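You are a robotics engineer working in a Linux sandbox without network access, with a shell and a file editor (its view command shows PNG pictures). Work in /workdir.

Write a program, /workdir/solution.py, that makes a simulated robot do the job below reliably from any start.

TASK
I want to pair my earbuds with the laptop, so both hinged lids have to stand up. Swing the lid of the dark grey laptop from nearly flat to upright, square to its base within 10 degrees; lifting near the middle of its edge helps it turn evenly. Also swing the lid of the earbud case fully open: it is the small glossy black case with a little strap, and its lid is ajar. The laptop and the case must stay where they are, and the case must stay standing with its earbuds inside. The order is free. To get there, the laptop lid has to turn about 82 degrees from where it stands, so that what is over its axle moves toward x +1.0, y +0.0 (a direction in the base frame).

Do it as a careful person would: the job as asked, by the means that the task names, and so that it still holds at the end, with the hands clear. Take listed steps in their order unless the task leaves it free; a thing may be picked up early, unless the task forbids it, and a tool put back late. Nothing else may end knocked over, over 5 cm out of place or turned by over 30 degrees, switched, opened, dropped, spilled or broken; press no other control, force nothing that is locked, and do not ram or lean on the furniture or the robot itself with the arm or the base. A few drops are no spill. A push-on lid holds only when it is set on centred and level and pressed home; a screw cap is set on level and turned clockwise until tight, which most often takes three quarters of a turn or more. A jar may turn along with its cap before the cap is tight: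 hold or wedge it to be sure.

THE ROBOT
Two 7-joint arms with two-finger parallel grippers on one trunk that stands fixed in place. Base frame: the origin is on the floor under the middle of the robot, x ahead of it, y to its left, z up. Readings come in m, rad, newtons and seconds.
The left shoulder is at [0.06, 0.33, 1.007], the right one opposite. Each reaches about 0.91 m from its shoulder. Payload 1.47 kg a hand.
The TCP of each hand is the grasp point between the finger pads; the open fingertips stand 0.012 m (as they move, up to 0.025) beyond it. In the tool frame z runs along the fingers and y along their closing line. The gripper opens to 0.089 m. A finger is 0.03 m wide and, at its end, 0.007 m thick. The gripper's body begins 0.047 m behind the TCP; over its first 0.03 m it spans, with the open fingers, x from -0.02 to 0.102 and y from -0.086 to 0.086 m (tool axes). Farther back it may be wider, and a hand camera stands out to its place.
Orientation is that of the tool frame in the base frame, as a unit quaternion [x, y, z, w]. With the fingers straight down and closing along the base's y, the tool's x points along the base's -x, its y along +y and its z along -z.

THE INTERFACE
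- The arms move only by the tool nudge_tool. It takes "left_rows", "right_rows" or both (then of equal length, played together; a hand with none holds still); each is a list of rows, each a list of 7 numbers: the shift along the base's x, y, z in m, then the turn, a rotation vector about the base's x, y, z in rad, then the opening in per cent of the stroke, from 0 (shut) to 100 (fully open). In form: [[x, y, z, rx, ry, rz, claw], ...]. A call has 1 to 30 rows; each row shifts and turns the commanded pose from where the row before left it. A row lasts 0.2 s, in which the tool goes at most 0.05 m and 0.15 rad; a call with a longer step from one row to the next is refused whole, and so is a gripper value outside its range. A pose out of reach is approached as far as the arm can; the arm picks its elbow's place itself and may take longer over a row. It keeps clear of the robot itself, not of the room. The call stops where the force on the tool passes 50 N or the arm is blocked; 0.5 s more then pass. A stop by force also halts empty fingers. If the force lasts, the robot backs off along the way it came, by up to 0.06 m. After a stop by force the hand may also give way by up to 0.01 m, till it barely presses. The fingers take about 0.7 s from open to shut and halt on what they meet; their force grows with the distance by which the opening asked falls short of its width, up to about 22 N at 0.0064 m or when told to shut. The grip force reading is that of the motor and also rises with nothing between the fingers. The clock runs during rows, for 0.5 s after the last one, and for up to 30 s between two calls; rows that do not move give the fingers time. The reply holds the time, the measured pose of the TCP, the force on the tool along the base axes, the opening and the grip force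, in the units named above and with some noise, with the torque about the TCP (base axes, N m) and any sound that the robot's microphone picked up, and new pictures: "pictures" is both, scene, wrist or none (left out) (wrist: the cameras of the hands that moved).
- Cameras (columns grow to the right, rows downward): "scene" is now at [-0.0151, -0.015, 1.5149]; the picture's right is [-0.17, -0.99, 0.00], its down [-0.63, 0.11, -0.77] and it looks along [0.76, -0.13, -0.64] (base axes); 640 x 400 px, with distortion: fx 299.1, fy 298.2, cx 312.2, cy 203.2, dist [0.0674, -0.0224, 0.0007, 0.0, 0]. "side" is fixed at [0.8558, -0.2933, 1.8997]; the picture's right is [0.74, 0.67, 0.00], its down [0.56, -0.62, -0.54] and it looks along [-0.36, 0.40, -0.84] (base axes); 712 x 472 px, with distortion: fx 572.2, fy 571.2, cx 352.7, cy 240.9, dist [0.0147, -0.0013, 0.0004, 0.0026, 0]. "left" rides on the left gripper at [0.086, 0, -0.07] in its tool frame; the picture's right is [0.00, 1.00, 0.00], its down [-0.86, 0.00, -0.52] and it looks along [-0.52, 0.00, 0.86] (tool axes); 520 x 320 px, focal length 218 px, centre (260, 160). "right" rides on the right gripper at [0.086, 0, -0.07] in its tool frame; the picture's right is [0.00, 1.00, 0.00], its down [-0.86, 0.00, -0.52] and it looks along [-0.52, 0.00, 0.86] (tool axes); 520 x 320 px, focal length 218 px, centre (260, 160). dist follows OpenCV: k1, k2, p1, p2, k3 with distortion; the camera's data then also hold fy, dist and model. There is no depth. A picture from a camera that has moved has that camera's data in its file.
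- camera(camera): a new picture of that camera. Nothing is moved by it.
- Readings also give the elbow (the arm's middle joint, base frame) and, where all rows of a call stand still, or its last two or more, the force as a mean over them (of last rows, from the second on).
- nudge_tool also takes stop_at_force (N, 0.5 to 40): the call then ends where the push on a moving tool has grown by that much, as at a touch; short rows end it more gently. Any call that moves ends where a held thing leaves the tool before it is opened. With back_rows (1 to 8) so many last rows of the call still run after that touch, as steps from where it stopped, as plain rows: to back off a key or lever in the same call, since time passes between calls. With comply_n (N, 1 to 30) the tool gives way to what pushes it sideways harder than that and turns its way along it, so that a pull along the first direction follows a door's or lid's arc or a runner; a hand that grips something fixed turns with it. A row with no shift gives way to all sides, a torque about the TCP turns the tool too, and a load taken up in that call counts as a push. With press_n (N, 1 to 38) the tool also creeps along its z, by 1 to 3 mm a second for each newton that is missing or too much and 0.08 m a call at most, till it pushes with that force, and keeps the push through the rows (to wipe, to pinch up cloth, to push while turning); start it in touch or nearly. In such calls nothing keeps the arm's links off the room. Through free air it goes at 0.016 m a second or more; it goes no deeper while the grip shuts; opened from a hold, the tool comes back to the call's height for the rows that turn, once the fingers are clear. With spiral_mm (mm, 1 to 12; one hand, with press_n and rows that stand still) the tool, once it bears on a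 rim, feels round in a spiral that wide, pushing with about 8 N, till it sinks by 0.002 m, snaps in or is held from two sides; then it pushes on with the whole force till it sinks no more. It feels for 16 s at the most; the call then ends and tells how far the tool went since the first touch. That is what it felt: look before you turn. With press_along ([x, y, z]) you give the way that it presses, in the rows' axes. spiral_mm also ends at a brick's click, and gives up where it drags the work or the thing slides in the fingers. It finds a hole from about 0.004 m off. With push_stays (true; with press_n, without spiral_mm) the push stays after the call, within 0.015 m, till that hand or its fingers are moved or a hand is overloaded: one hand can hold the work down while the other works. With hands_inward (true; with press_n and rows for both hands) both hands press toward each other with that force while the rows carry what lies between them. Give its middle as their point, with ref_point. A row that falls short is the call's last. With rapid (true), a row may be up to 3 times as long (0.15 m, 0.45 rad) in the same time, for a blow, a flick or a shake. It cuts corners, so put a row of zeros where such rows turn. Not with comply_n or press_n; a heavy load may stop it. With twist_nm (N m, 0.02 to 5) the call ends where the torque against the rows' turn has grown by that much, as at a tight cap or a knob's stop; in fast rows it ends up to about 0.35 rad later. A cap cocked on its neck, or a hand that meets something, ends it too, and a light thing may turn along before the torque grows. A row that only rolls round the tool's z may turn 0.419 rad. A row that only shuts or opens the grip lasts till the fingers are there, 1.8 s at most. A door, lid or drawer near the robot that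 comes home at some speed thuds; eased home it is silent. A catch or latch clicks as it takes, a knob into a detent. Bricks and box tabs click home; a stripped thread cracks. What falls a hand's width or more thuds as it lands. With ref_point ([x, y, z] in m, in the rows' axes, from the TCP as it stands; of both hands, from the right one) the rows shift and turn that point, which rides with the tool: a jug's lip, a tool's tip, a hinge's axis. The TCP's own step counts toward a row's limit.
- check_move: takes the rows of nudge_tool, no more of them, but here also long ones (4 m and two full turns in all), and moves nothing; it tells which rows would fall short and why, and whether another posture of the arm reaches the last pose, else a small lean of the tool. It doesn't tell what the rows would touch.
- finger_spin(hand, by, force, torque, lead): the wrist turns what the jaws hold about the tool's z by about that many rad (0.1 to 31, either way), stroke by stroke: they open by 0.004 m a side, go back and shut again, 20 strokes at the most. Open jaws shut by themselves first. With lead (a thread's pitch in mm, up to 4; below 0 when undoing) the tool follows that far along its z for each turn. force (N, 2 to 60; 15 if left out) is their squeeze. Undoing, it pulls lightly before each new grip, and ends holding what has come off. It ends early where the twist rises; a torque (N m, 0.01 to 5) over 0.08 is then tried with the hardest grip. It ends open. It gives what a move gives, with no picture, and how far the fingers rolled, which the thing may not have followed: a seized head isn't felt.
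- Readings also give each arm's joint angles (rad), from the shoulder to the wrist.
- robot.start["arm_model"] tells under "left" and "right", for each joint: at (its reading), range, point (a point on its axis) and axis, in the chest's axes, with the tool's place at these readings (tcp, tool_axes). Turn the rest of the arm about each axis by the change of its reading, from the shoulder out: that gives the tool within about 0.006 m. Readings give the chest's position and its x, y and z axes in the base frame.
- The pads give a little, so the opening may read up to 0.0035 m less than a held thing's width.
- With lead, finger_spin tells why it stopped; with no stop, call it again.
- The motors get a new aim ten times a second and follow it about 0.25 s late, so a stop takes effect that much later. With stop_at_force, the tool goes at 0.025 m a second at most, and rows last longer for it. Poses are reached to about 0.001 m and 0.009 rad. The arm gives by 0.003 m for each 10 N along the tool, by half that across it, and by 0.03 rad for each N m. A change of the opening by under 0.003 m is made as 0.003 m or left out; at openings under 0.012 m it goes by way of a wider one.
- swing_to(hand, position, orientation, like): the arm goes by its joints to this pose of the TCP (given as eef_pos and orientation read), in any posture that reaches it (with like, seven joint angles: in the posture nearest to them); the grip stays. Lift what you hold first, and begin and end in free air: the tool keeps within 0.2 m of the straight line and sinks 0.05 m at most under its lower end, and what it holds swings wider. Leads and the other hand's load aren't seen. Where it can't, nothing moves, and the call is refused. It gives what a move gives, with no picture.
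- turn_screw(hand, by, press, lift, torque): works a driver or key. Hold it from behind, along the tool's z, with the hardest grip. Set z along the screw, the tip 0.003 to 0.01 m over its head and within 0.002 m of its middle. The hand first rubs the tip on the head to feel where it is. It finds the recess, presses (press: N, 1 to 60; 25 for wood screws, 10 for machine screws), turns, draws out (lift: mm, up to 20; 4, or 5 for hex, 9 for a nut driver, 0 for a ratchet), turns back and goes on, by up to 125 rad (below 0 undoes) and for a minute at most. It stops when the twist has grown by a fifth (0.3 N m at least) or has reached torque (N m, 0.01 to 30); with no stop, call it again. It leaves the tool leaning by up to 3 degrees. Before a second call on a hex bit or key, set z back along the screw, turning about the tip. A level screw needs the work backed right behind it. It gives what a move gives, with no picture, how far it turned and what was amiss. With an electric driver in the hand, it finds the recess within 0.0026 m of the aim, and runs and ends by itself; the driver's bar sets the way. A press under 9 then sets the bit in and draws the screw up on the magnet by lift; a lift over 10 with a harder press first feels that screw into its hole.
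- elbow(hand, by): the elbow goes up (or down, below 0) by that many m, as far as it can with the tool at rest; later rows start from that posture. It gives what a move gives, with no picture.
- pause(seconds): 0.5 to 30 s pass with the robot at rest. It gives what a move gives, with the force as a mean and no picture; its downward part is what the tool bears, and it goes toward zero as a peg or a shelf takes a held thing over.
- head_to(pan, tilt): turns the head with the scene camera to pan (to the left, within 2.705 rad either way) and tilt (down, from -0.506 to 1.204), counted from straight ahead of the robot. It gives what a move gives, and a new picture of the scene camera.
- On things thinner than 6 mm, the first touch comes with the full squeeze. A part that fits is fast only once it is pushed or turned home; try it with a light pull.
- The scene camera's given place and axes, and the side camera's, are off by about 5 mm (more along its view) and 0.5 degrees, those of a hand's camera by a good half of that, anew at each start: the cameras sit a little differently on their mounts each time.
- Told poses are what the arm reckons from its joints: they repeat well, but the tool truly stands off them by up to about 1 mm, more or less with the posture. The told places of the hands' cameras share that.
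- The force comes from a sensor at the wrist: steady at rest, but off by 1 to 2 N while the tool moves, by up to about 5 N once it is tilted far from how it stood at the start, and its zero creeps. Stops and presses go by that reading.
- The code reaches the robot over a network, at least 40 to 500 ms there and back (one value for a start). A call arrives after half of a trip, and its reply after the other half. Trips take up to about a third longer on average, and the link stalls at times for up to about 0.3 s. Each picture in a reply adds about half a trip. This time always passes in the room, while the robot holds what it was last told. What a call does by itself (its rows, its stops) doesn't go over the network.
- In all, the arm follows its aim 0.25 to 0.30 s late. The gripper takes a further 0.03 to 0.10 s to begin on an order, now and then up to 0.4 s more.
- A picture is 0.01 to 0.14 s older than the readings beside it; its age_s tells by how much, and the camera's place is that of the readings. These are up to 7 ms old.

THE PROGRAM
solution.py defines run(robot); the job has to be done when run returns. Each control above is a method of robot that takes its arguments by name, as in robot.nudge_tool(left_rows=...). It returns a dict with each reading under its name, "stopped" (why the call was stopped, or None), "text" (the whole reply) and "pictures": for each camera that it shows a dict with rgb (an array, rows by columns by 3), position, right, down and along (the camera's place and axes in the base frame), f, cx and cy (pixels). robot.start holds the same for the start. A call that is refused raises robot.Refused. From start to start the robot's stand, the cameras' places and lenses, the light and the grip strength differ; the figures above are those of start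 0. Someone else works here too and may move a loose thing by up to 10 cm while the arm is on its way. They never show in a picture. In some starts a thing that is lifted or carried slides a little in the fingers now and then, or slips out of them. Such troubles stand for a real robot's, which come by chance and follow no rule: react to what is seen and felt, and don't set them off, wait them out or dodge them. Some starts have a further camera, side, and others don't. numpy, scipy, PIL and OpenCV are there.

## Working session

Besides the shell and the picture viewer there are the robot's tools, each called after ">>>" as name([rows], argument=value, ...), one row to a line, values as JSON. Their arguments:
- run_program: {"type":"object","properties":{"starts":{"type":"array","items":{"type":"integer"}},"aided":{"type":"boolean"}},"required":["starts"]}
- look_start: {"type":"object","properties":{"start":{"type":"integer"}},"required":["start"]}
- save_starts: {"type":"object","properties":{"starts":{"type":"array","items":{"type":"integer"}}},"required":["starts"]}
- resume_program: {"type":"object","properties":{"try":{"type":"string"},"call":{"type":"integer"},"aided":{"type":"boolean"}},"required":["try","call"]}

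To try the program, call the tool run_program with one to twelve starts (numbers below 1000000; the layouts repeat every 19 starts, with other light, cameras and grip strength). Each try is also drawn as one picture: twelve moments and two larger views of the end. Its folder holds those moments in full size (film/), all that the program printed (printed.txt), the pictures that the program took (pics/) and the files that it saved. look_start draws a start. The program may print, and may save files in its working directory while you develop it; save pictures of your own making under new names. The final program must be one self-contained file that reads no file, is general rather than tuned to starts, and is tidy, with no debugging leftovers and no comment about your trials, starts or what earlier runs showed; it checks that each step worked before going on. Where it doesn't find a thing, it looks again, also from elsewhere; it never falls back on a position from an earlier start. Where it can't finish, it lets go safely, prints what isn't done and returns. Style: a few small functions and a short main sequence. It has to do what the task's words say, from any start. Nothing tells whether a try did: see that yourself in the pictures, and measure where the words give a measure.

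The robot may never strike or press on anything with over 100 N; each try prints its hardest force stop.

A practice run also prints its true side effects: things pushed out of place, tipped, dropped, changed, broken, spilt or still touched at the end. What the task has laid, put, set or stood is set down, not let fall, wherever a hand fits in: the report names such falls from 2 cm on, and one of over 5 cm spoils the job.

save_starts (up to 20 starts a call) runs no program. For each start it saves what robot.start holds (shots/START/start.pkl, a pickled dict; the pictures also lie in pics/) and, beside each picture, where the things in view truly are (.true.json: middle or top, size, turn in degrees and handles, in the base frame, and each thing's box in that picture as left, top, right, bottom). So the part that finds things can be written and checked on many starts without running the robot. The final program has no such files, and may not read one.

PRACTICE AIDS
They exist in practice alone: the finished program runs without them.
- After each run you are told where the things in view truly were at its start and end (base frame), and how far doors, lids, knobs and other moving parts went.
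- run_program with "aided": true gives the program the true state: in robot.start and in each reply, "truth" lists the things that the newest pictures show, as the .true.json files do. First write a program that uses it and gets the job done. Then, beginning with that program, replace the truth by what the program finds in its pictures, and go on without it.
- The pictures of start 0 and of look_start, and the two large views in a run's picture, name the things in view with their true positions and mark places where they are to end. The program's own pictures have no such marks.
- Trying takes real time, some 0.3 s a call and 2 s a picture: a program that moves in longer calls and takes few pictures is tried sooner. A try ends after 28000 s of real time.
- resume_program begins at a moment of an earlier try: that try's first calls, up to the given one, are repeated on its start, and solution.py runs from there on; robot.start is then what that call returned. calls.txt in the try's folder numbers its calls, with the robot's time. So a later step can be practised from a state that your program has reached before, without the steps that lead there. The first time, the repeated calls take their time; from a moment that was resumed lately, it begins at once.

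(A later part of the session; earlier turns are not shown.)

>>> run_program(starts=[20,21,22,23,24,25,26,27,28,29,30,31])

```text
start 20: the program ran to its end; ended at 117 s after 54 calls; force stops 0; side effects: none; picture: runs/014_start20/film.png
truly, at the start (base frame, m): laptop lid middle [0.632, -0.1, 0.965], turned to 8.3 degrees (shut 0.0, open 125.0); earbud case lid middle [0.606, 0.239, 0.99], turned to 29.9 degrees (shut 0.0, open 95.0)
truly, at the end (base frame, m): laptop lid middle [0.752, -0.1, 1.068], turned to 89.0 degrees (shut 0.0, open 125.0); earbud case lid middle [0.626, 0.237, 0.986], turned to 95.0 degrees (shut 0.0, open 95.0); left earbud middle [0.602, 0.243, 0.963], turned -83.0 degrees; right earbud middle [0.601, 0.221, 0.969], turned -88.0 degrees; earbud case middle [0.6, 0.22, 0.948], turned -91.0 degrees; left control key middle [0.48, -0.353, 0.948], slid to -0.0 (shut 0.0, open 0.002); function key middle [0.48, -0.377, 0.948], slid to -0.0 (shut 0.0, open 0.002); left shift key middle [0.5, -0.361, 0.949], slid to -0.0 (shut 0.0, open 0.002); caps lock key middle [0.521, -0.357, 0.95], slid to -0.0 (shut 0.0, open 0.002); left alt key middle [0.48, -0.401, 0.948], slid to -0.0 (shut 0.0, open 0.002); z key middle [0.5, -0.392, 0.949], slid to -0.0 (shut 0.0, open 0.002); tab key middle [0.542, -0.354, 0.952], slid to -0.0 (shut 0.0, open 0.002); a key middle [0.521, -0.383, 0.95], slid to -0.0 (shut 0.0, open 0.002); x key middle [0.5, -0.411, 0.949], slid to -0.0 (shut 0.0, open 0.002); q key middle [0.542, -0.377, 0.952], slid to -0.0 (shut 0.0, open 0.002); backtick key middle [0.563, -0.349, 0.953], slid to -0.0 (shut 0.0, open 0.002)
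truly, parts that move: laptop lid turns from 0 (shut) to 125 (open) degrees: 8.3 at the start, 8.3 to 89 on the way, 89 at the end; earbud case lid turns from 0 (shut) to 95 (open) degrees: 29.9 at the start, 29.7 to 95 on the way, 95 at the end; left control key slides from 0 (shut) to 2 (open) mm: -0 at the start, -0 to -0 on the way, -0 at the end; function key slides from 0 (shut) to 2 (open) mm: -0 at the start, -0 to -0 on the way, -0 at the end; left shift key slides from 0 (shut) to 2 (open) mm: -0 at the start, -0 to -0 on the way, -0 at the end; caps lock key slides from 0 (shut) to 2 (open) mm: -0 at the start, -0 to -0 on the way, -0 at the end; left alt key slides from 0 (shut) to 2 (open) mm: -0 at the start, -0 to -0 on the way, -0 at the end; z key slides from 0 (shut) to 2 (open) mm: -0 at the start, -0 to -0 on the way, -0 at the end
laptop [ 0.7501 -0.0975  0.944  -0.2242  0.      0.      8.    ]
near [ 0.7489 -0.0984  0.9465 -0.2771  0.      0.      8.4272] [0.4796924]
The laptop's lid stands at 89 degrees.
inspect [(array([  0.6123,   0.2343,   0.9725,   0.0518, -17.7929,   0.    ,
        26.7392]), np.float64(0.77)), (array([  0.6117,   0.2336,   0.9731,  -3.29  , -19.33  ,   0.    ,
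        56.1375]), np.float64(0.72))]
near [  0.6117   0.2344   0.9733   0.7795 -15.7252   0.      27.3106] [0.87781436]
inspect [(array([  0.6123,   0.234 ,   0.9728,  -2.3471, -18.1831,   0.    ,
        31.2323]), np.float64(0.74)), (array([  0.6118,   0.2344,   0.9738,  -1.0362, -17.9296,   0.    ,
        94.0106]), np.float64(0.93))]
tips [array([0.79154575]), array([0.96283627])]
The earbud case's lid stands at 94 degrees.

start 21: the program ran to its end; ended at 120 s after 54 calls; force stops 0; side effects: none; picture: runs/014_start21/film.png
truly, at the start (base frame, m): laptop lid middle [0.682, -0.1, 0.965], turned to 8.3 degrees (shut 0.0, open 125.0); earbud case lid middle [0.656, 0.239, 0.99], turned to 29.9 degrees (shut 0.0, open 95.0)
truly, at the end (base frame, m): laptop lid middle [0.804, -0.1, 1.068], turned to 89.9 degrees (shut 0.0, open 125.0); earbud case lid middle [0.676, 0.237, 0.986], turned to 95.0 degrees (shut 0.0, open 95.0); left earbud middle [0.651, 0.243, 0.963], turned -87.0 degrees; right earbud middle [0.651, 0.221, 0.969], turned -88.0 degrees; earbud case middle [0.65, 0.22, 0.948], turned -91.0 degrees; left control key middle [0.53, -0.353, 0.948], slid to -0.0 (shut 0.0, open 0.002); function key middle [0.53, -0.377, 0.948], slid to -0.0 (shut 0.0, open 0.002); left shift key middle [0.55, -0.361, 0.949], slid to -0.0 (shut 0.0, open 0.002); left alt key middle [0.53, -0.401, 0.948], slid to -0.0 (shut 0.0, open 0.002); caps lock key middle [0.571, -0.357, 0.95], slid to -0.0 (shut 0.0, open 0.002); z key middle [0.55, -0.392, 0.949], slid to -0.0 (shut 0.0, open 0.002); a key middle [0.571, -0.383, 0.95], slid to -0.0 (shut 0.0, open 0.002); tab key middle [0.592, -0.354, 0.952], slid to -0.0 (shut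 0.0, open 0.002); x key middle [0.55, -0.411, 0.949], slid to -0.0 (shut 0.0, open 0.002); s key middle [0.571, -0.401, 0.95], slid to -0.0 (shut 0.0, open 0.002); q key middle [0.592, -0.377, 0.952], slid to -0.0 (shut 0.0, open 0.002)
truly, parts that move: laptop lid turns from 0 (shut) to 125 (open) degrees: 8.3 at the start, 8.3 to 89.9 on the way, 89.9 at the end; earbud case lid turns from 0 (shut) to 95 (open) degrees: 29.9 at the start, 29.8 to 95 on the way, 95 at the end; left control key slides from 0 (shut) to 2 (open) mm: -0 at the start, -0 to -0 on the way, -0 at the end; function key slides from 0 (shut) to 2 (open) mm: -0 at the start, -0 to -0 on the way, -0 at the end; left shift key slides from 0 (shut) to 2 (open) mm: -0 at the start, -0 to -0 on the way, -0 at the end; left alt key slides from 0 (shut) to 2 (open) mm: -0 at the start, -0 to -0 on the way, -0 at the end; caps lock key slides from 0 (shut) to 2 (open) mm: -0 at the start, -0 to -0 on the way, -0 at the end; z key slides from 0 (shut) to 2 (open) mm: -0 at the start, -0 to -0 on the way, -0 at the end
laptop [ 0.8041 -0.1012  0.9447 -0.3618  0.      0.      8.    ]
near [ 0.8032 -0.1008  0.9446 -0.3686  0.      0.      8.6363] [0.52259827]
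The laptop's lid stands at 89 degrees.
inspect [(array([  0.6626,   0.2337,   0.9738,   0.8696, -15.1359,   0.    ,
        33.4629]), np.float64(0.69)), (array([  0.6629,   0.2328,   0.9731,  -3.3527, -18.373 ,   0.    ,
        56.0161]), np.float64(0.62))]
near [  0.6627   0.2341   0.9735   1.9644 -14.0512   0.      32.9795] [0.84833745]
inspect [(array([  0.6632,   0.2333,   0.9726,  -2.4987, -18.5591,   0.    ,
        31.638 ]), np.float64(0.72)), (array([  0.6626,   0.2337,   0.974 ,  -0.966 , -16.5835,   0.    ,
        93.4282]), np.float64(0.88))]
tips [array([0.86673129]), array([0.97375369])]
The earbud case's lid stands at 93 degrees.

start 22: the program ran to its end; ended at 131 s after 54 calls; force stops 0; side effects: none; picture: runs/014_start22/film.png
truly, at the start (base frame, m): laptop lid middle [0.732, -0.05, 0.965], turned to 8.3 degrees (shut 0.0, open 125.0); earbud case lid middle [0.706, 0.289, 0.99], turned to 29.9 degrees (shut 0.0, open 95.0)
truly, at the end (base frame, m): laptop lid middle [0.853, -0.05, 1.068], turned to 89.5 degrees (shut 0.0, open 125.0); earbud case lid middle [0.726, 0.287, 0.986], turned to 95.0 degrees (shut 0.0, open 95.0); left earbud middle [0.701, 0.293, 0.963], turned -86.0 degrees; right earbud middle [0.701, 0.271, 0.969], turned -88.0 degrees; earbud case middle [0.7, 0.27, 0.948], turned -91.0 degrees; left control key middle [0.58, -0.303, 0.948], slid to -0.0 (shut 0.0, open 0.002); function key middle [0.58, -0.327, 0.948], slid to -0.0 (shut 0.0, open 0.002); left alt key middle [0.58, -0.351, 0.948], slid to -0.0 (shut 0.0, open 0.002); left shift key middle [0.6, -0.311, 0.949], slid to -0.0 (shut 0.0, open 0.002); z key middle [0.6, -0.342, 0.949], slid to -0.0 (shut 0.0, open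 0.002); caps lock key middle [0.621, -0.307, 0.95], slid to -0.0 (shut 0.0, open 0.002); x key middle [0.6, -0.361, 0.949], slid to -0.0 (shut 0.0, open 0.002); a key middle [0.621, -0.333, 0.95], slid to -0.0 (shut 0.0, open 0.002); c key middle [0.6, -0.379, 0.949], slid to -0.0 (shut 0.0, open 0.002); s key middle [0.621, -0.351, 0.95], slid to -0.0 (shut 0.0, open 0.002); tab key middle [0.642, -0.304, 0.952], slid to -0.0 (shut 0.0, open 0.002)
truly, parts that move: laptop lid turns from 0 (shut) to 125 (open) degrees: 8.3 at the start, 8.3 to 89.5 on the way, 89.5 at the end; earbud case lid turns from 0 (shut) to 95 (open) degrees: 29.9 at the start, 29.7 to 95 on the way, 95 at the end; left control key slides from 0 (shut) to 2 (open) mm: -0 at the start, -0 to -0 on the way, -0 at the end; function key slides from 0 (shut) to 2 (open) mm: -0 at the start, -0 to -0 on the way, -0 at the end; left alt key slides from 0 (shut) to 2 (open) mm: -0 at the start, -0 to -0 on the way, -0 at the end; left shift key slides from 0 (shut) to 2 (open) mm: -0 at the start, -0 to -0 on the way, -0 at the end; z key slides from 0 (shut) to 2 (open) mm: -0 at the start, -0 to -0 on the way, -0 at the end; caps lock key slides from 0 (shut) to 2 (open) mm: -0 at the start, -0 to -0 on the way, -0 at the end
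laptop [ 0.8528 -0.0459  0.9431 -0.0428  0.      0.      8.    ]
near [ 0.8512 -0.0477  0.9445 -0.2766  0.      0.      8.3851] [0.47012563]
The laptop's lid stands at 89 degrees.
inspect [(array([  0.7106,   0.2838,   0.9728,   0.9577, -15.3407,   0.    ,
        32.9099]), np.float64(0.79)), (array([  0.7105,   0.2832,   0.9728,  -2.3843, -18.0845,   0.    ,
        56.7767]), np.float64(0.67))]
near [  0.7103   0.2837   0.9734   1.1057 -14.9309   0.      33.175 ] [0.84903217]
inspect [(array([  0.7112,   0.2832,   0.9732,  -1.3497, -18.4188,   0.    ,
        31.8862]), np.float64(0.71)), (array([  0.7113,   0.2833,   0.9731,  -0.4801, -16.9638,   0.    ,
        94.7365]), np.float64(0.89))]
tips [array([0.90129352]), array([0.98594606])]
The earbud case's lid stands at 95 degrees.

start 23: the program ran to its end; ended at 127 s after 54 calls; force stops 0; side effects: none; picture: runs/014_start23/film.png
truly, at the start (base frame, m): laptop lid middle [0.632, -0.1, 0.965], turned to 8.3 degrees (shut 0.0, open 125.0); earbud case lid middle [0.606, 0.239, 0.99], turned to 29.9 degrees (shut 0.0, open 95.0)
truly, at the end (base frame, m): laptop lid middle [0.753, -0.1, 1.068], turned to 89.6 degrees (shut 0.0, open 125.0); earbud case lid middle [0.626, 0.237, 0.986], turned to 95.0 degrees (shut 0.0, open 95.0); left earbud middle [0.601, 0.243, 0.963], turned -87.0 degrees; right earbud middle [0.601, 0.221, 0.969], turned -88.0 degrees; earbud case middle [0.6, 0.22, 0.948], turned -91.0 degrees; left control key middle [0.48, -0.353, 0.948], slid to -0.0 (shut 0.0, open 0.002); function key middle [0.48, -0.377, 0.948], slid to -0.0 (shut 0.0, open 0.002); left shift key middle [0.5, -0.361, 0.949], slid to -0.0 (shut 0.0, open 0.002); caps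 lock key middle [0.521, -0.357, 0.95], slid to -0.0 (shut 0.0, open 0.002); left alt key middle [0.48, -0.401, 0.948], slid to -0.0 (shut 0.0, open 0.002); z key middle [0.5, -0.392, 0.949], slid to -0.0 (shut 0.0, open 0.002); tab key middle [0.542, -0.354, 0.952], slid to -0.0 (shut 0.0, open 0.002); a key middle [0.521, -0.383, 0.95], slid to -0.0 (shut 0.0, open 0.002); x key middle [0.5, -0.411, 0.949], slid to -0.0 (shut 0.0, open 0.002); q key middle [0.542, -0.377, 0.952], slid to -0.0 (shut 0.0, open 0.002); backtick key middle [0.563, -0.349, 0.953], slid to -0.0 (shut 0.0, open 0.002)
truly, parts that move: laptop lid turns from 0 (shut) to 125 (open) degrees: 8.3 at the start, 8.3 to 89.6 on the way, 89.6 at the end; earbud case lid turns from 0 (shut) to 95 (open) degrees: 29.9 at the start, 29.7 to 95 on the way, 95 at the end; left control key slides from 0 (shut) to 2 (open) mm: -0 at the start, -0 to -0 on the way, -0 at the end; function key slides from 0 (shut) to 2 (open) mm: -0 at the start, -0 to -0 on the way, -0 at the end; left shift key slides from 0 (shut) to 2 (open) mm: -0 at the start, -0 to -0 on the way, -0 at the end; caps lock key slides from 0 (shut) to 2 (open) mm: -0 at the start, -0 to -0 on the way, -0 at the end; left alt key slides from 0 (shut) to 2 (open) mm: -0 at the start, -0 to -0 on the way, -0 at the end; z key slides from 0 (shut) to 2 (open) mm: -0 at the start, -0 to -0 on the way, -0 at the end
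laptop [ 0.7518 -0.1009  0.947  -0.1249  0.      0.      8.    ]
near [ 0.7525 -0.1005  0.9446 -0.0729  0.      0.      8.441 ] [0.54428755]
The laptop's lid stands at 89 degrees.
inspect [(array([  0.6119,   0.2324,   0.9738,   1.2032, -14.0367,   0.    ,
        33.3184]), np.float64(0.82)), (array([  0.6122,   0.2318,   0.9734,  -1.7896, -17.9965,   0.    ,
        56.708 ]), np.float64(0.73))]
near [  0.6119   0.2325   0.9737   0.0769 -16.6157   0.      33.6775] [0.89101635]
inspect [(array([  0.6133,   0.232 ,   0.9724,  -1.061 , -18.2161,   0.    ,
        29.9257]), np.float64(0.72)), (array([  0.6129,   0.2324,   0.9732,  -0.1052, -16.8474,   0.    ,
        93.9357]), np.float64(0.93))]
tips [array([0.88857627]), array([0.96208668])]
The earbud case's lid stands at 94 degrees.

start 24: the program ran to its end; ended at 116 s after 54 calls; force stops 0; side effects: none; picture: runs/014_start24/film.png
truly, at the start (base frame, m): laptop lid middle [0.682, -0.1, 0.965], turned to 8.3 degrees (shut 0.0, open 125.0); earbud case lid middle [0.656, 0.239, 0.99], turned to 29.9 degrees (shut 0.0, open 95.0)
truly, at the end (base frame, m): laptop lid middle [0.802, -0.1, 1.068], turned to 89.1 degrees (shut 0.0, open 125.0); earbud case lid middle [0.676, 0.237, 0.986], turned to 95.0 degrees (shut 0.0, open 95.0); left earbud middle [0.651, 0.243, 0.963], turned -87.0 degrees; right earbud middle [0.651, 0.222, 0.969], turned -88.0 degrees; earbud case middle [0.65, 0.22, 0.948], turned -91.0 degrees; left control key middle [0.53, -0.353, 0.948], slid to -0.0 (shut 0.0, open 0.002); function key middle [0.53, -0.377, 0.948], slid to -0.0 (shut 0.0, open 0.002); left shift key middle [0.55, -0.361, 0.949], slid to -0.0 (shut 0.0, open 0.002);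 left alt key middle [0.53, -0.401, 0.948], slid to -0.0 (shut 0.0, open 0.002); caps lock key middle [0.571, -0.357, 0.95], slid to -0.0 (shut 0.0, open 0.002); z key middle [0.55, -0.392, 0.949], slid to -0.0 (shut 0.0, open 0.002); a key middle [0.571, -0.383, 0.95], slid to -0.0 (shut 0.0, open 0.002); tab key middle [0.592, -0.354, 0.952], slid to -0.0 (shut 0.0, open 0.002); x key middle [0.55, -0.411, 0.949], slid to -0.0 (shut 0.0, open 0.002); s key middle [0.571, -0.401, 0.95], slid to -0.0 (shut 0.0, open 0.002); q key middle [0.592, -0.377, 0.952], slid to -0.0 (shut 0.0, open 0.002)
truly, parts that move: laptop lid turns from 0 (shut) to 125 (open) degrees: 8.3 at the start, 8.3 to 89.1 on the way, 89.1 at the end; earbud case lid turns from 0 (shut) to 95 (open) degrees: 29.9 at the start, 29.8 to 95 on the way, 95 at the end; left control key slides from 0 (shut) to 2 (open) mm: -0 at the start, -0 to -0 on the way, -0 at the end; function key slides from 0 (shut) to 2 (open) mm: -0 at the start, -0 to -0 on the way, -0 at the end; left shift key slides from 0 (shut) to 2 (open) mm: -0 at the start, -0 to -0 on the way, -0 at the end; left alt key slides from 0 (shut) to 2 (open) mm: -0 at the start, -0 to -0 on the way, -0 at the end; caps lock key slides from 0 (shut) to 2 (open) mm: -0 at the start, -0 to -0 on the way, -0 at the end; z key slides from 0 (shut) to 2 (open) mm: -0 at the start, -0 to -0 on the way, -0 at the end
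laptop [ 0.7994 -0.1007  0.949   0.0454  0.      0.      8.    ]
near [ 0.8    -0.099   0.9467 -0.0337  0.      0.      8.516 ] [0.52870348]
The laptop's lid stands at 88 degrees.
inspect [(array([  0.6608,   0.233 ,   0.974 ,  -1.4429, -18.0697,   0.    ,
        32.6533]), np.float64(0.79)), (array([  0.6608,   0.2327,   0.9738,  -2.5556, -18.608 ,   0.    ,
        56.9593]), np.float64(0.71))]
near [  0.6612   0.2335   0.9739   1.0676 -15.0334   0.      32.7741] [0.85129255]
inspect [(array([  0.6631,   0.2326,   0.9728,  -2.5832, -19.1202,   0.    ,
        30.3931]), np.float64(0.63)), (array([  0.6625,   0.2331,   0.9742,  -1.3718, -17.5174,   0.    ,
        93.2663]), np.float64(0.83))]
tips [array([0.87905151]), array([0.95421469])]
The earbud case's lid stands at 93 degrees.

start 25: the program ran to its end; ended at 137 s after 62 calls; force stops 0; side effects: none; picture: runs/014_start25/film.png
truly, at the start (base frame, m): laptop lid middle [0.732, -0.05, 0.965], turned to 8.3 degrees (shut 0.0, open 125.0); earbud case lid middle [0.706, 0.289, 0.99], turned to 29.9 degrees (shut 0.0, open 95.0)
truly, at the end (base frame, m): laptop lid middle [0.853, -0.05, 1.068], turned to 89.4 degrees (shut 0.0, open 125.0); earbud case lid middle [0.726, 0.287, 0.986], turned to 95.0 degrees (shut 0.0, open 95.0); left earbud middle [0.701, 0.293, 0.963], turned -86.0 degrees; right earbud middle [0.701, 0.271, 0.969], turned -88.0 degrees; earbud case middle [0.7, 0.27, 0.948], turned -91.0 degrees; left control key middle [0.58, -0.303, 0.948], slid to -0.0 (shut 0.0, open 0.002); function key middle [0.58, -0.327, 0.948], slid to -0.0 (shut 0.0, open 0.002); left alt key middle [0.58, -0.351, 0.948], slid to -0.0 (shut 0.0, open 0.002); left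 shift key middle [0.6, -0.311, 0.949], slid to -0.0 (shut 0.0, open 0.002); z key middle [0.6, -0.342, 0.949], slid to -0.0 (shut 0.0, open 0.002); caps lock key middle [0.621, -0.307, 0.95], slid to -0.0 (shut 0.0, open 0.002); x key middle [0.6, -0.361, 0.949], slid to -0.0 (shut 0.0, open 0.002); a key middle [0.621, -0.333, 0.95], slid to -0.0 (shut 0.0, open 0.002); c key middle [0.6, -0.379, 0.949], slid to -0.0 (shut 0.0, open 0.002); s key middle [0.621, -0.351, 0.95], slid to -0.0 (shut 0.0, open 0.002); tab key middle [0.642, -0.304, 0.952], slid to -0.0 (shut 0.0, open 0.002)
truly, parts that move: laptop lid turns from 0 (shut) to 125 (open) degrees: 8.3 at the start, 8.3 to 89.4 on the way, 89.4 at the end; earbud case lid turns from 0 (shut) to 95 (open) degrees: 29.9 at the start, 29.7 to 95 on the way, 95 at the end; left control key slides from 0 (shut) to 2 (open) mm: -0 at the start, -0 to -0 on the way, -0 at the end; function key slides from 0 (shut) to 2 (open) mm: -0 at the start, -0 to -0 on the way, -0 at the end; left alt key slides from 0 (shut) to 2 (open) mm: -0 at the start, -0 to -0 on the way, -0 at the end; left shift key slides from 0 (shut) to 2 (open) mm: -0 at the start, -0 to -0 on the way, -0 at the end; z key slides from 0 (shut) to 2 (open) mm: -0 at the start, -0 to -0 on the way, -0 at the end; caps lock key slides from 0 (shut) to 2 (open) mm: -0 at the start, -0 to -0 on the way, -0 at the end
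laptop [ 0.8522 -0.0486  0.9422  0.0671  0.      0.      8.    ]
near [ 0.8509 -0.049   0.9431  0.1005  0.      0.      8.4679] [0.55198766]
The laptop's lid stands at 87 degrees.
inspect [(array([  0.4916,   0.1066,   0.9658,  27.1853, -17.0066,   0.    ,
        32.9515]), np.float64(0.29)), (array([  0.4916,   0.1059,   0.9651,  29.9201, -14.058 ,   0.    ,
        79.231 ]), np.float64(0.27))]
inspect [(array([  0.7111,   0.283 ,   0.9737,  -0.4112, -17.5648,   0.    ,
        32.4786]), np.float64(0.75)), (array([  0.7111,   0.2828,   0.9736,  -0.947 , -18.0747,   0.    ,
        56.7227]), np.float64(0.66))]
near [ 7.11000e-01  2.83100e-01  9.73800e-01  8.70000e-03 -1.74898e+01
  0.00000e+00  3.28709e+01] [0.83704948]
inspect [(array([  0.7119,   0.2831,   0.9733,   0.0727, -16.863 ,   0.    ,
        32.2116]), np.float64(0.68)), (array([  0.7118,   0.283 ,   0.9735,  -0.4092, -17.1679,   0.    ,
        93.8353]), np.float64(0.87))]
tips [array([0.87272584]), array([0.97588873])]
The earbud case's lid stands at 94 degrees.

start 26: the program ran to its end; ended at 119 s after 54 calls; force stops 0; side effects: none; picture: runs/014_start26/film.png
truly, at the start (base frame, m): laptop lid middle [0.632, -0.1, 0.965], turned to 8.3 degrees (shut 0.0, open 125.0); earbud case lid middle [0.606, 0.239, 0.99], turned to 29.9 degrees (shut 0.0, open 95.0)
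truly, at the end (base frame, m): laptop lid middle [0.754, -0.1, 1.068], turned to 90.0 degrees (shut 0.0, open 125.0); earbud case lid middle [0.626, 0.237, 0.986], turned to 95.0 degrees (shut 0.0, open 95.0); left earbud middle [0.601, 0.243, 0.963], turned -87.0 degrees; right earbud middle [0.601, 0.221, 0.969], turned -88.0 degrees; earbud case middle [0.6, 0.22, 0.948], turned -91.0 degrees; left control key middle [0.48, -0.353, 0.948], slid to -0.0 (shut 0.0, open 0.002); function key middle [0.48, -0.377, 0.948], slid to -0.0 (shut 0.0, open 0.002); left shift key middle [0.5, -0.361, 0.949], slid to -0.0 (shut 0.0, open 0.002); caps lock key middle [0.521, -0.357, 0.95], slid to -0.0 (shut 0.0, open 0.002); left alt key middle [0.48, -0.401, 0.948], slid to -0.0 (shut 0.0, open 0.002); z key middle [0.5, -0.392, 0.949], slid to -0.0 (shut 0.0, open 0.002); tab key middle [0.542, -0.354, 0.952], slid to -0.0 (shut 0.0, open 0.002); a key middle [0.521, -0.383, 0.95], slid to -0.0 (shut 0.0, open 0.002); x key middle [0.5, -0.411, 0.949], slid to -0.0 (shut 0.0, open 0.002); q key middle [0.542, -0.377, 0.952], slid to -0.0 (shut 0.0, open 0.002); backtick key middle [0.563, -0.349, 0.953], slid to -0.0 (shut 0.0, open 0.002)
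truly, parts that move: laptop lid turns from 0 (shut) to 125 (open) degrees: 8.3 at the start, 8.3 to 90 on the way, 90 at the end; earbud case lid turns from 0 (shut) to 95 (open) degrees: 29.9 at the start, 29.8 to 95 on the way, 95 at the end; left control key slides from 0 (shut) to 2 (open) mm: -0 at the start, -0 to -0 on the way, -0 at the end; function key slides from 0 (shut) to 2 (open) mm: -0 at the start, -0 to -0 on the way, -0 at the end; left shift key slides from 0 (shut) to 2 (open) mm: -0 at the start, -0 to -0 on the way, -0 at the end; caps lock key slides from 0 (shut) to 2 (open) mm: -0 at the start, -0 to -0 on the way, -0 at the end; left alt key slides from 0 (shut) to 2 (open) mm: -0 at the start, -0 to -0 on the way, -0 at the end; z key slides from 0 (shut) to 2 (open) mm: -0 at the start, -0 to -0 on the way, -0 at the end
laptop [ 0.7533 -0.1014  0.9453 -0.3218  0.      0.      8.    ]
near [ 0.7537 -0.1013  0.9422 -0.363   0.      0.      8.6068] [0.54792047]
The laptop's lid stands at 91 degrees.
inspect [(array([  0.6128,   0.2342,   0.9743,  -0.4258, -17.083 ,   0.    ,
        32.78  ]), np.float64(0.74)), (array([  0.613 ,   0.2336,   0.974 ,  -1.9982, -17.89  ,   0.    ,
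        56.8045]), np.float64(0.65))]
near [  0.6128   0.2342   0.9743  -0.3753 -17.0792   0.      32.9136] [0.92429376]
inspect [(array([  0.6139,   0.2332,   0.9722,  -2.1765, -19.2129,   0.    ,
        31.7405]), np.float64(0.67)), (array([  0.6134,   0.2342,   0.9734,  -0.2827, -16.3531,   0.    ,
        94.3349]), np.float64(0.86))]
tips [array([0.91663456]), array([0.97732109])]
The earbud case's lid stands at 94 degrees.

start 27: the program ran to its end; ended at 132 s after 62 calls; force stops 0; side effects: none; picture: runs/014_start27/film.png
truly, at the start (base frame, m): laptop lid middle [0.682, -0.1, 0.965], turned to 8.3 degrees (shut 0.0, open 125.0); earbud case lid middle [0.656, 0.239, 0.99], turned to 29.9 degrees (shut 0.0, open 95.0)
truly, at the end (base frame, m): laptop lid middle [0.804, -0.1, 1.068], turned to 89.9 degrees (shut 0.0, open 125.0); earbud case lid middle [0.676, 0.237, 0.986], turned to 95.0 degrees (shut 0.0, open 95.0); left earbud middle [0.651, 0.243, 0.963], turned -87.0 degrees; right earbud middle [0.651, 0.222, 0.969], turned -88.0 degrees; earbud case middle [0.65, 0.22, 0.948], turned -91.0 degrees; left control key middle [0.53, -0.353, 0.948], slid to -0.0 (shut 0.0, open 0.002); function key middle [0.53, -0.377, 0.948], slid to -0.0 (shut 0.0, open 0.002); left shift key middle [0.55, -0.361, 0.949], slid to -0.0 (shut 0.0, open 0.002); left alt key middle [0.53, -0.401, 0.948], slid to -0.0 (shut 0.0, open 0.002); caps lock key middle [0.571, -0.357, 0.95], slid to -0.0 (shut 0.0, open 0.002); z key middle [0.55, -0.392, 0.949], slid to -0.0 (shut 0.0, open 0.002); a key middle [0.571, -0.383, 0.95], slid to -0.0 (shut 0.0, open 0.002); tab key middle [0.592, -0.354, 0.952], slid to -0.0 (shut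 0.0, open 0.002); x key middle [0.55, -0.411, 0.949], slid to -0.0 (shut 0.0, open 0.002); s key middle [0.571, -0.401, 0.95], slid to -0.0 (shut 0.0, open 0.002); q key middle [0.592, -0.377, 0.952], slid to -0.0 (shut 0.0, open 0.002)
truly, parts that move: laptop lid turns from 0 (shut) to 125 (open) degrees: 8.3 at the start, 8.3 to 89.9 on the way, 89.9 at the end; earbud case lid turns from 0 (shut) to 95 (open) degrees: 29.9 at the start, 29.8 to 95 on the way, 95 at the end; left control key slides from 0 (shut) to 2 (open) mm: -0 at the start, -0 to -0 on the way, -0 at the end; function key slides from 0 (shut) to 2 (open) mm: -0 at the start, -0 to -0 on the way, -0 at the end; left shift key slides from 0 (shut) to 2 (open) mm: -0 at the start, -0 to -0 on the way, -0 at the end; left alt key slides from 0 (shut) to 2 (open) mm: -0 at the start, -0 to -0 on the way, -0 at the end; caps lock key slides from 0 (shut) to 2 (open) mm: -0 at the start, -0 to -0 on the way, -0 at the end; z key slides from 0 (shut) to 2 (open) mm: -0 at the start, -0 to -0 on the way, -0 at the end
laptop [ 0.8014 -0.0985  0.9474 -0.2976  0.      0.      8.    ]
near [ 0.8031 -0.0983  0.9417 -0.2216  0.      0.      8.7243] [0.54855561]
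The laptop's lid stands at 89 degrees.
inspect [(array([  0.4322,   0.1033,   0.9801, -40.    , -24.4918,   0.    ,
        20.0189]), np.float64(0.23)), (array([  0.4385,   0.1236,   0.9625, -38.2336, -25.    ,   0.    ,
        86.4475]), np.float64(0.24))]
inspect [(array([  0.6621,   0.2337,   0.9735,   1.5662, -14.9059,   0.    ,
        32.6828]), np.float64(0.75)), (array([  0.6618,   0.233 ,   0.9736,  -1.2438, -17.961 ,   0.    ,
        57.36  ]), np.float64(0.69))]
near [  0.6619   0.2338   0.9736   0.684  -16.0764   0.      32.7058] [0.83586033]
inspect [(array([  0.6627,   0.2335,   0.9732,  -0.9036, -18.173 ,   0.    ,
        30.8662]), np.float64(0.7)), (array([  0.6626,   0.2337,   0.9736,  -0.5266, -17.6225,   0.    ,
        93.4584]), np.float64(0.89))]
tips [array([0.88147789]), array([0.9651264])]
The earbud case's lid stands at 93 degrees.

start 28: the program ran to its end; ended at 117 s after 54 calls; force stops 0; side effects: none; picture: runs/014_start28/film.png
truly, at the start (base frame, m): laptop lid middle [0.632, -0.1, 0.965], turned to 8.3 degrees (shut 0.0, open 125.0); earbud case lid middle [0.606, 0.239, 0.99], turned to 29.9 degrees (shut 0.0, open 95.0)
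truly, at the end (base frame, m): laptop lid middle [0.753, -0.1, 1.068], turned to 89.4 degrees (shut 0.0, open 125.0); earbud case lid middle [0.626, 0.238, 0.986], turned to 95.0 degrees (shut 0.0, open 95.0); left earbud middle [0.601, 0.243, 0.963], turned -87.0 degrees; right earbud middle [0.601, 0.222, 0.969], turned -88.0 degrees; earbud case middle [0.6, 0.22, 0.948], turned -91.0 degrees; left control key middle [0.48, -0.353, 0.948], slid to -0.0 (shut 0.0, open 0.002); function key middle [0.48, -0.377, 0.948], slid to -0.0 (shut 0.0, open 0.002); left shift key middle [0.5, -0.361, 0.949], slid to -0.0 (shut 0.0, open 0.002); caps lock key middle [0.521, -0.357, 0.95], slid to -0.0 (shut 0.0, open 0.002); left alt key middle [0.48, -0.401, 0.948], slid to -0.0 (shut 0.0, open 0.002); z key middle [0.5, -0.392, 0.949], slid to -0.0 (shut 0.0, open 0.002); tab key middle [0.542, -0.354, 0.952], slid to -0.0 (shut 0.0, open 0.002); a key middle [0.521, -0.383, 0.95], slid to -0.0 (shut 0.0, open 0.002); x key middle [0.5, -0.411, 0.949], slid to -0.0 (shut 0.0, open 0.002); q key middle [0.542, -0.377, 0.952], slid to -0.0 (shut 0.0, open 0.002); backtick key middle [0.563, -0.349, 0.953], slid to -0.0 (shut 0.0, open 0.002)
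truly, parts that move: laptop lid turns from 0 (shut) to 125 (open) degrees: 8.3 at the start, 8.3 to 89.4 on the way, 89.4 at the end; earbud case lid turns from 0 (shut) to 95 (open) degrees: 29.9 at the start, 29.8 to 95 on the way, 95 at the end; left control key slides from 0 (shut) to 2 (open) mm: -0 at the start, -0 to -0 on the way, -0 at the end; function key slides from 0 (shut) to 2 (open) mm: -0 at the start, -0 to -0 on the way, -0 at the end; left shift key slides from 0 (shut) to 2 (open) mm: -0 at the start, -0 to -0 on the way, -0 at the end; caps lock key slides from 0 (shut) to 2 (open) mm: -0 at the start, -0 to -0 on the way, -0 at the end; left alt key slides from 0 (shut) to 2 (open) mm: -0 at the start, -0 to -0 on the way, -0 at the end; z key slides from 0 (shut) to 2 (open) mm: -0 at the start, -0 to -0 on the way, -0 at the end
laptop [ 0.7498 -0.0988  0.9462 -0.2354  0.      0.      8.    ]
near [ 0.7514 -0.0979  0.942  -0.3341  0.      0.      8.581 ] [0.54233858]
The laptop's lid stands at 88 degrees.
inspect [(array([  0.6113,   0.2318,   0.9733,  -1.0569, -17.765 ,   0.    ,
        32.8455]), np.float64(0.72)), (array([  0.6114,   0.2315,   0.9731,  -2.7336, -18.2714,   0.    ,
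        57.4446]), np.float64(0.65))]
near [  0.6118   0.2324   0.9734   0.2491 -16.4506   0.      32.6453] [0.83502205]
inspect [(array([  0.6125,   0.232 ,   0.9718,  -1.6656, -18.0113,   0.    ,
        32.0588]), np.float64(0.67)), (array([  0.612 ,   0.2321,   0.9729,  -1.4142, -17.837 ,   0.    ,
        94.0647]), np.float64(0.86))]
tips [array([0.9042663]), array([0.96979761])]
The earbud case's lid stands at 94 degrees.

start 29: the program ran to its end; ended at 142 s after 54 calls; force stops 0; side effects: none; picture: runs/014_start29/film.png
truly, at the start (base frame, m): laptop lid middle [0.682, -0.1, 0.965], turned to 8.3 degrees (shut 0.0, open 125.0); earbud case lid middle [0.656, 0.239, 0.99], turned to 29.9 degrees (shut 0.0, open 95.0)
truly, at the end (base frame, m): laptop lid middle [0.803, -0.1, 1.068], turned to 89.6 degrees (shut 0.0, open 125.0); earbud case lid middle [0.676, 0.237, 0.986], turned to 95.0 degrees (shut 0.0, open 95.0); left earbud middle [0.651, 0.243, 0.963], turned -87.0 degrees; right earbud middle [0.651, 0.222, 0.969], turned -88.0 degrees; earbud case middle [0.65, 0.22, 0.948], turned -91.0 degrees; left control key middle [0.53, -0.353, 0.948], slid to -0.0 (shut 0.0, open 0.002); function key middle [0.53, -0.377, 0.948], slid to -0.0 (shut 0.0, open 0.002); left shift key middle [0.55, -0.361, 0.949], slid to -0.0 (shut 0.0, open 0.002); left alt key middle [0.53, -0.401, 0.948], slid to -0.0 (shut 0.0, open 0.002); caps lock key middle [0.571, -0.357, 0.95], slid to -0.0 (shut 0.0, open 0.002); z key middle [0.55, -0.392, 0.949], slid to -0.0 (shut 0.0, open 0.002); a key middle [0.571, -0.383, 0.95], slid to -0.0 (shut 0.0, open 0.002); tab key middle [0.592, -0.354, 0.952], slid to -0.0 (shut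 0.0, open 0.002); x key middle [0.55, -0.411, 0.949], slid to -0.0 (shut 0.0, open 0.002); s key middle [0.571, -0.401, 0.95], slid to -0.0 (shut 0.0, open 0.002); q key middle [0.592, -0.377, 0.952], slid to -0.0 (shut 0.0, open 0.002)
truly, parts that move: laptop lid turns from 0 (shut) to 125 (open) degrees: 8.3 at the start, 8.3 to 89.6 on the way, 89.6 at the end; earbud case lid turns from 0 (shut) to 95 (open) degrees: 29.9 at the start, 29.7 to 95 on the way, 95 at the end; left control key slides from 0 (shut) to 2 (open) mm: -0 at the start, -0 to -0 on the way, -0 at the end; function key slides from 0 (shut) to 2 (open) mm: -0 at the start, -0 to -0 on the way, -0 at the end; left shift key slides from 0 (shut) to 2 (open) mm: -0 at the start, -0 to -0 on the way, -0 at the end; left alt key slides from 0 (shut) to 2 (open) mm: -0 at the start, -0 to -0 on the way, -0 at the end; caps lock key slides from 0 (shut) to 2 (open) mm: -0 at the start, -0 to -0 on the way, -0 at the end; z key slides from 0 (shut) to 2 (open) mm: -0 at the start, -0 to -0 on the way, -0 at the end
laptop [ 0.8022 -0.0991  0.9463  0.022   0.      0.      8.    ]
near [ 0.8023 -0.0992  0.9443  0.0952  0.      0.      8.6504] [0.53468816]
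The laptop's lid stands at 89 degrees.
inspect [(array([  0.6622,   0.2338,   0.9731,   2.1478, -13.7269,   0.    ,
        32.9568]), np.float64(0.71)), (array([  0.6621,   0.2328,   0.9727,  -2.3754, -18.0507,   0.    ,
        57.3616]), np.float64(0.67))]
near [  0.6627   0.2332   0.9713  -0.7919 -17.7269   0.      27.9568] [0.866983]
inspect [(array([  0.6628,   0.2335,   0.9721,  -0.5547, -17.4949,   0.    ,
        30.2388]), np.float64(0.69)), (array([  0.6624,   0.2335,   0.9728,   0.2971, -15.4255,   0.    ,
        94.0209]), np.float64(0.86))]
tips [array([0.87348068]), array([0.93145663])]
The earbud case's lid stands at 94 degrees.

start 30: the program ran to its end; ended at 118 s after 54 calls; force stops 0; side effects: none; picture: runs/014_start30/film.png
truly, at the start (base frame, m): laptop lid middle [0.632, -0.1, 0.965], turned to 8.3 degrees (shut 0.0, open 125.0); earbud case lid middle [0.606, 0.239, 0.99], turned to 29.9 degrees (shut 0.0, open 95.0)
truly, at the end (base frame, m): laptop lid middle [0.753, -0.1, 1.068], turned to 89.3 degrees (shut 0.0, open 125.0); earbud case lid middle [0.626, 0.237, 0.986], turned to 95.0 degrees (shut 0.0, open 95.0); left earbud middle [0.601, 0.243, 0.963], turned -87.0 degrees; right earbud middle [0.601, 0.221, 0.969], turned -88.0 degrees; earbud case middle [0.6, 0.22, 0.948], turned -91.0 degrees; left control key middle [0.48, -0.353, 0.948], slid to -0.0 (shut 0.0, open 0.002); function key middle [0.48, -0.377, 0.948], slid to -0.0 (shut 0.0, open 0.002); left shift key middle [0.5, -0.361, 0.949], slid to -0.0 (shut 0.0, open 0.002); caps lock key middle [0.521, -0.357, 0.95], slid to -0.0 (shut 0.0, open 0.002); left alt key middle [0.48, -0.401, 0.948], slid to -0.0 (shut 0.0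, open 0.002); z key middle [0.5, -0.392, 0.949], slid to -0.0 (shut 0.0, open 0.002); tab key middle [0.542, -0.354, 0.952], slid to -0.0 (shut 0.0, open 0.002); a key middle [0.521, -0.383, 0.95], slid to -0.0 (shut 0.0, open 0.002); x key middle [0.5, -0.411, 0.949], slid to -0.0 (shut 0.0, open 0.002); q key middle [0.542, -0.377, 0.952], slid to -0.0 (shut 0.0, open 0.002); backtick key middle [0.563, -0.349, 0.953], slid to -0.0 (shut 0.0, open 0.002)
truly, parts that move: laptop lid turns from 0 (shut) to 125 (open) degrees: 8.3 at the start, 8.3 to 89.3 on the way, 89.3 at the end; earbud case lid turns from 0 (shut) to 95 (open) degrees: 29.9 at the start, 29.8 to 95 on the way, 95 at the end; left control key slides from 0 (shut) to 2 (open) mm: -0 at the start, -0 to -0 on the way, -0 at the end; function key slides from 0 (shut) to 2 (open) mm: -0 at the start, -0 to -0 on the way, -0 at the end; left shift key slides from 0 (shut) to 2 (open) mm: -0 at the start, -0 to -0 on the way, -0 at the end; caps lock key slides from 0 (shut) to 2 (open) mm: -0 at the start, -0 to -0 on the way, -0 at the end; left alt key slides from 0 (shut) to 2 (open) mm: -0 at the start, -0 to -0 on the way, -0 at the end; z key slides from 0 (shut) to 2 (open) mm: -0 at the start, -0 to -0 on the way, -0 at the end
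laptop [ 0.7509 -0.1013  0.9427 -0.1413  0.      0.      8.    ]
near [ 0.7502 -0.1006  0.9443 -0.3339  0.      0.      8.1927] [0.47031379]
The laptop's lid stands at 89 degrees.
inspect [(array([  0.6115,   0.2324,   0.9717,  -0.1611, -17.0222,   0.    ,
        33.258 ]), np.float64(0.64)), (array([  0.6114,   0.2318,   0.9716,  -2.7958, -19.3672,   0.    ,
        57.4147]), np.float64(0.57))]
near [  0.6117   0.2323   0.9721  -0.8771 -17.9669   0.      32.6529] [0.74931265]
inspect [(array([  0.6124,   0.2325,   0.9719,  -1.2756, -18.1147,   0.    ,
        32.0193]), np.float64(0.59)), (array([  0.6122,   0.2324,   0.9724,  -1.2017, -17.995 ,   0.    ,
        94.1874]), np.float64(0.77))]
tips [array([0.82455981]), array([0.94618928])]
The earbud case's lid stands at 94 degrees.

start 31: the program ran to its end; ended at 123 s after 54 calls; force stops 0; side effects: none; picture: runs/014_start31/film.png
truly, at the start (base frame, m): laptop lid middle [0.682, -0.1, 0.965], turned to 8.3 degrees (shut 0.0, open 125.0); earbud case lid middle [0.656, 0.239, 0.99], turned to 29.9 degrees (shut 0.0, open 95.0)
truly, at the end (base frame, m): laptop lid middle [0.804, -0.1, 1.068], turned to 90.2 degrees (shut 0.0, open 125.0); earbud case lid middle [0.676, 0.237, 0.986], turned to 95.0 degrees (shut 0.0, open 95.0); left earbud middle [0.651, 0.243, 0.963], turned -87.0 degrees; right earbud middle [0.651, 0.221, 0.969], turned -88.0 degrees; earbud case middle [0.65, 0.22, 0.948], turned -91.0 degrees; left control key middle [0.53, -0.353, 0.948], slid to -0.0 (shut 0.0, open 0.002); function key middle [0.53, -0.377, 0.948], slid to -0.0 (shut 0.0, open 0.002); left shift key middle [0.55, -0.361, 0.949], slid to -0.0 (shut 0.0, open 0.002);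 left alt key middle [0.53, -0.401, 0.948], slid to -0.0 (shut 0.0, open 0.002); caps lock key middle [0.571, -0.357, 0.95], slid to -0.0 (shut 0.0, open 0.002); z key middle [0.55, -0.392, 0.949], slid to -0.0 (shut 0.0, open 0.002); a key middle [0.571, -0.383, 0.95], slid to -0.0 (shut 0.0, open 0.002); tab key middle [0.592, -0.354, 0.952], slid to -0.0 (shut 0.0, open 0.002); x key middle [0.55, -0.411, 0.949], slid to -0.0 (shut 0.0, open 0.002); s key middle [0.571, -0.401, 0.95], slid to -0.0 (shut 0.0, open 0.002); q key middle [0.592, -0.377, 0.952], slid to -0.0 (shut 0.0, open 0.002)
truly, parts that move: laptop lid turns from 0 (shut) to 125 (open) degrees: 8.3 at the start, 8.3 to 90.2 on the way, 90.2 at the end; earbud case lid turns from 0 (shut) to 95 (open) degrees: 29.9 at the start, 29.7 to 95 on the way, 95 at the end; left control key slides from 0 (shut) to 2 (open) mm: -0 at the start, -0 to -0 on the way, -0 at the end; function key slides from 0 (shut) to 2 (open) mm: -0 at the start, -0 to -0 on the way, -0 at the end; left shift key slides from 0 (shut) to 2 (open) mm: -0 at the start, -0 to -0 on the way, -0 at the end; left alt key slides from 0 (shut) to 2 (open) mm: -0 at the start, -0 to -0 on the way, -0 at the end; caps lock key slides from 0 (shut) to 2 (open) mm: -0 at the start, -0 to -0 on the way, -0 at the end; z key slides from 0 (shut) to 2 (open) mm: -0 at the start, -0 to -0 on the way, -0 at the end
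laptop [ 0.8031 -0.0954  0.9465 -0.1007  0.      0.      8.    ]
near [ 0.8047 -0.0986  0.9415 -0.1979  0.      0.      8.6528] [0.54167359]
The laptop's lid stands at 89 degrees.
inspect [(array([  0.6627,   0.2341,   0.9718,  -1.6235, -18.0099,   0.    ,
        27.2574]), np.float64(0.7)), (array([  0.6621,   0.2341,   0.9733,  -1.2879, -16.7477,   0.    ,
        57.2734]), np.float64(0.67))]
near [  0.6619   0.2342   0.9736  -0.2628 -16.0976   0.      26.6807] [0.85297993]
inspect [(array([  0.6633,   0.2342,   0.9725,  -1.1719, -17.1796,   0.    ,
        30.9761]), np.float64(0.7)), (array([  0.6627,   0.2341,   0.9735,  -0.596 , -16.8593,   0.    ,
        93.8446]), np.float64(0.89))]
tips [array([0.81734324]), array([0.96430826])]
The earbud case's lid stands at 94 degrees.
```

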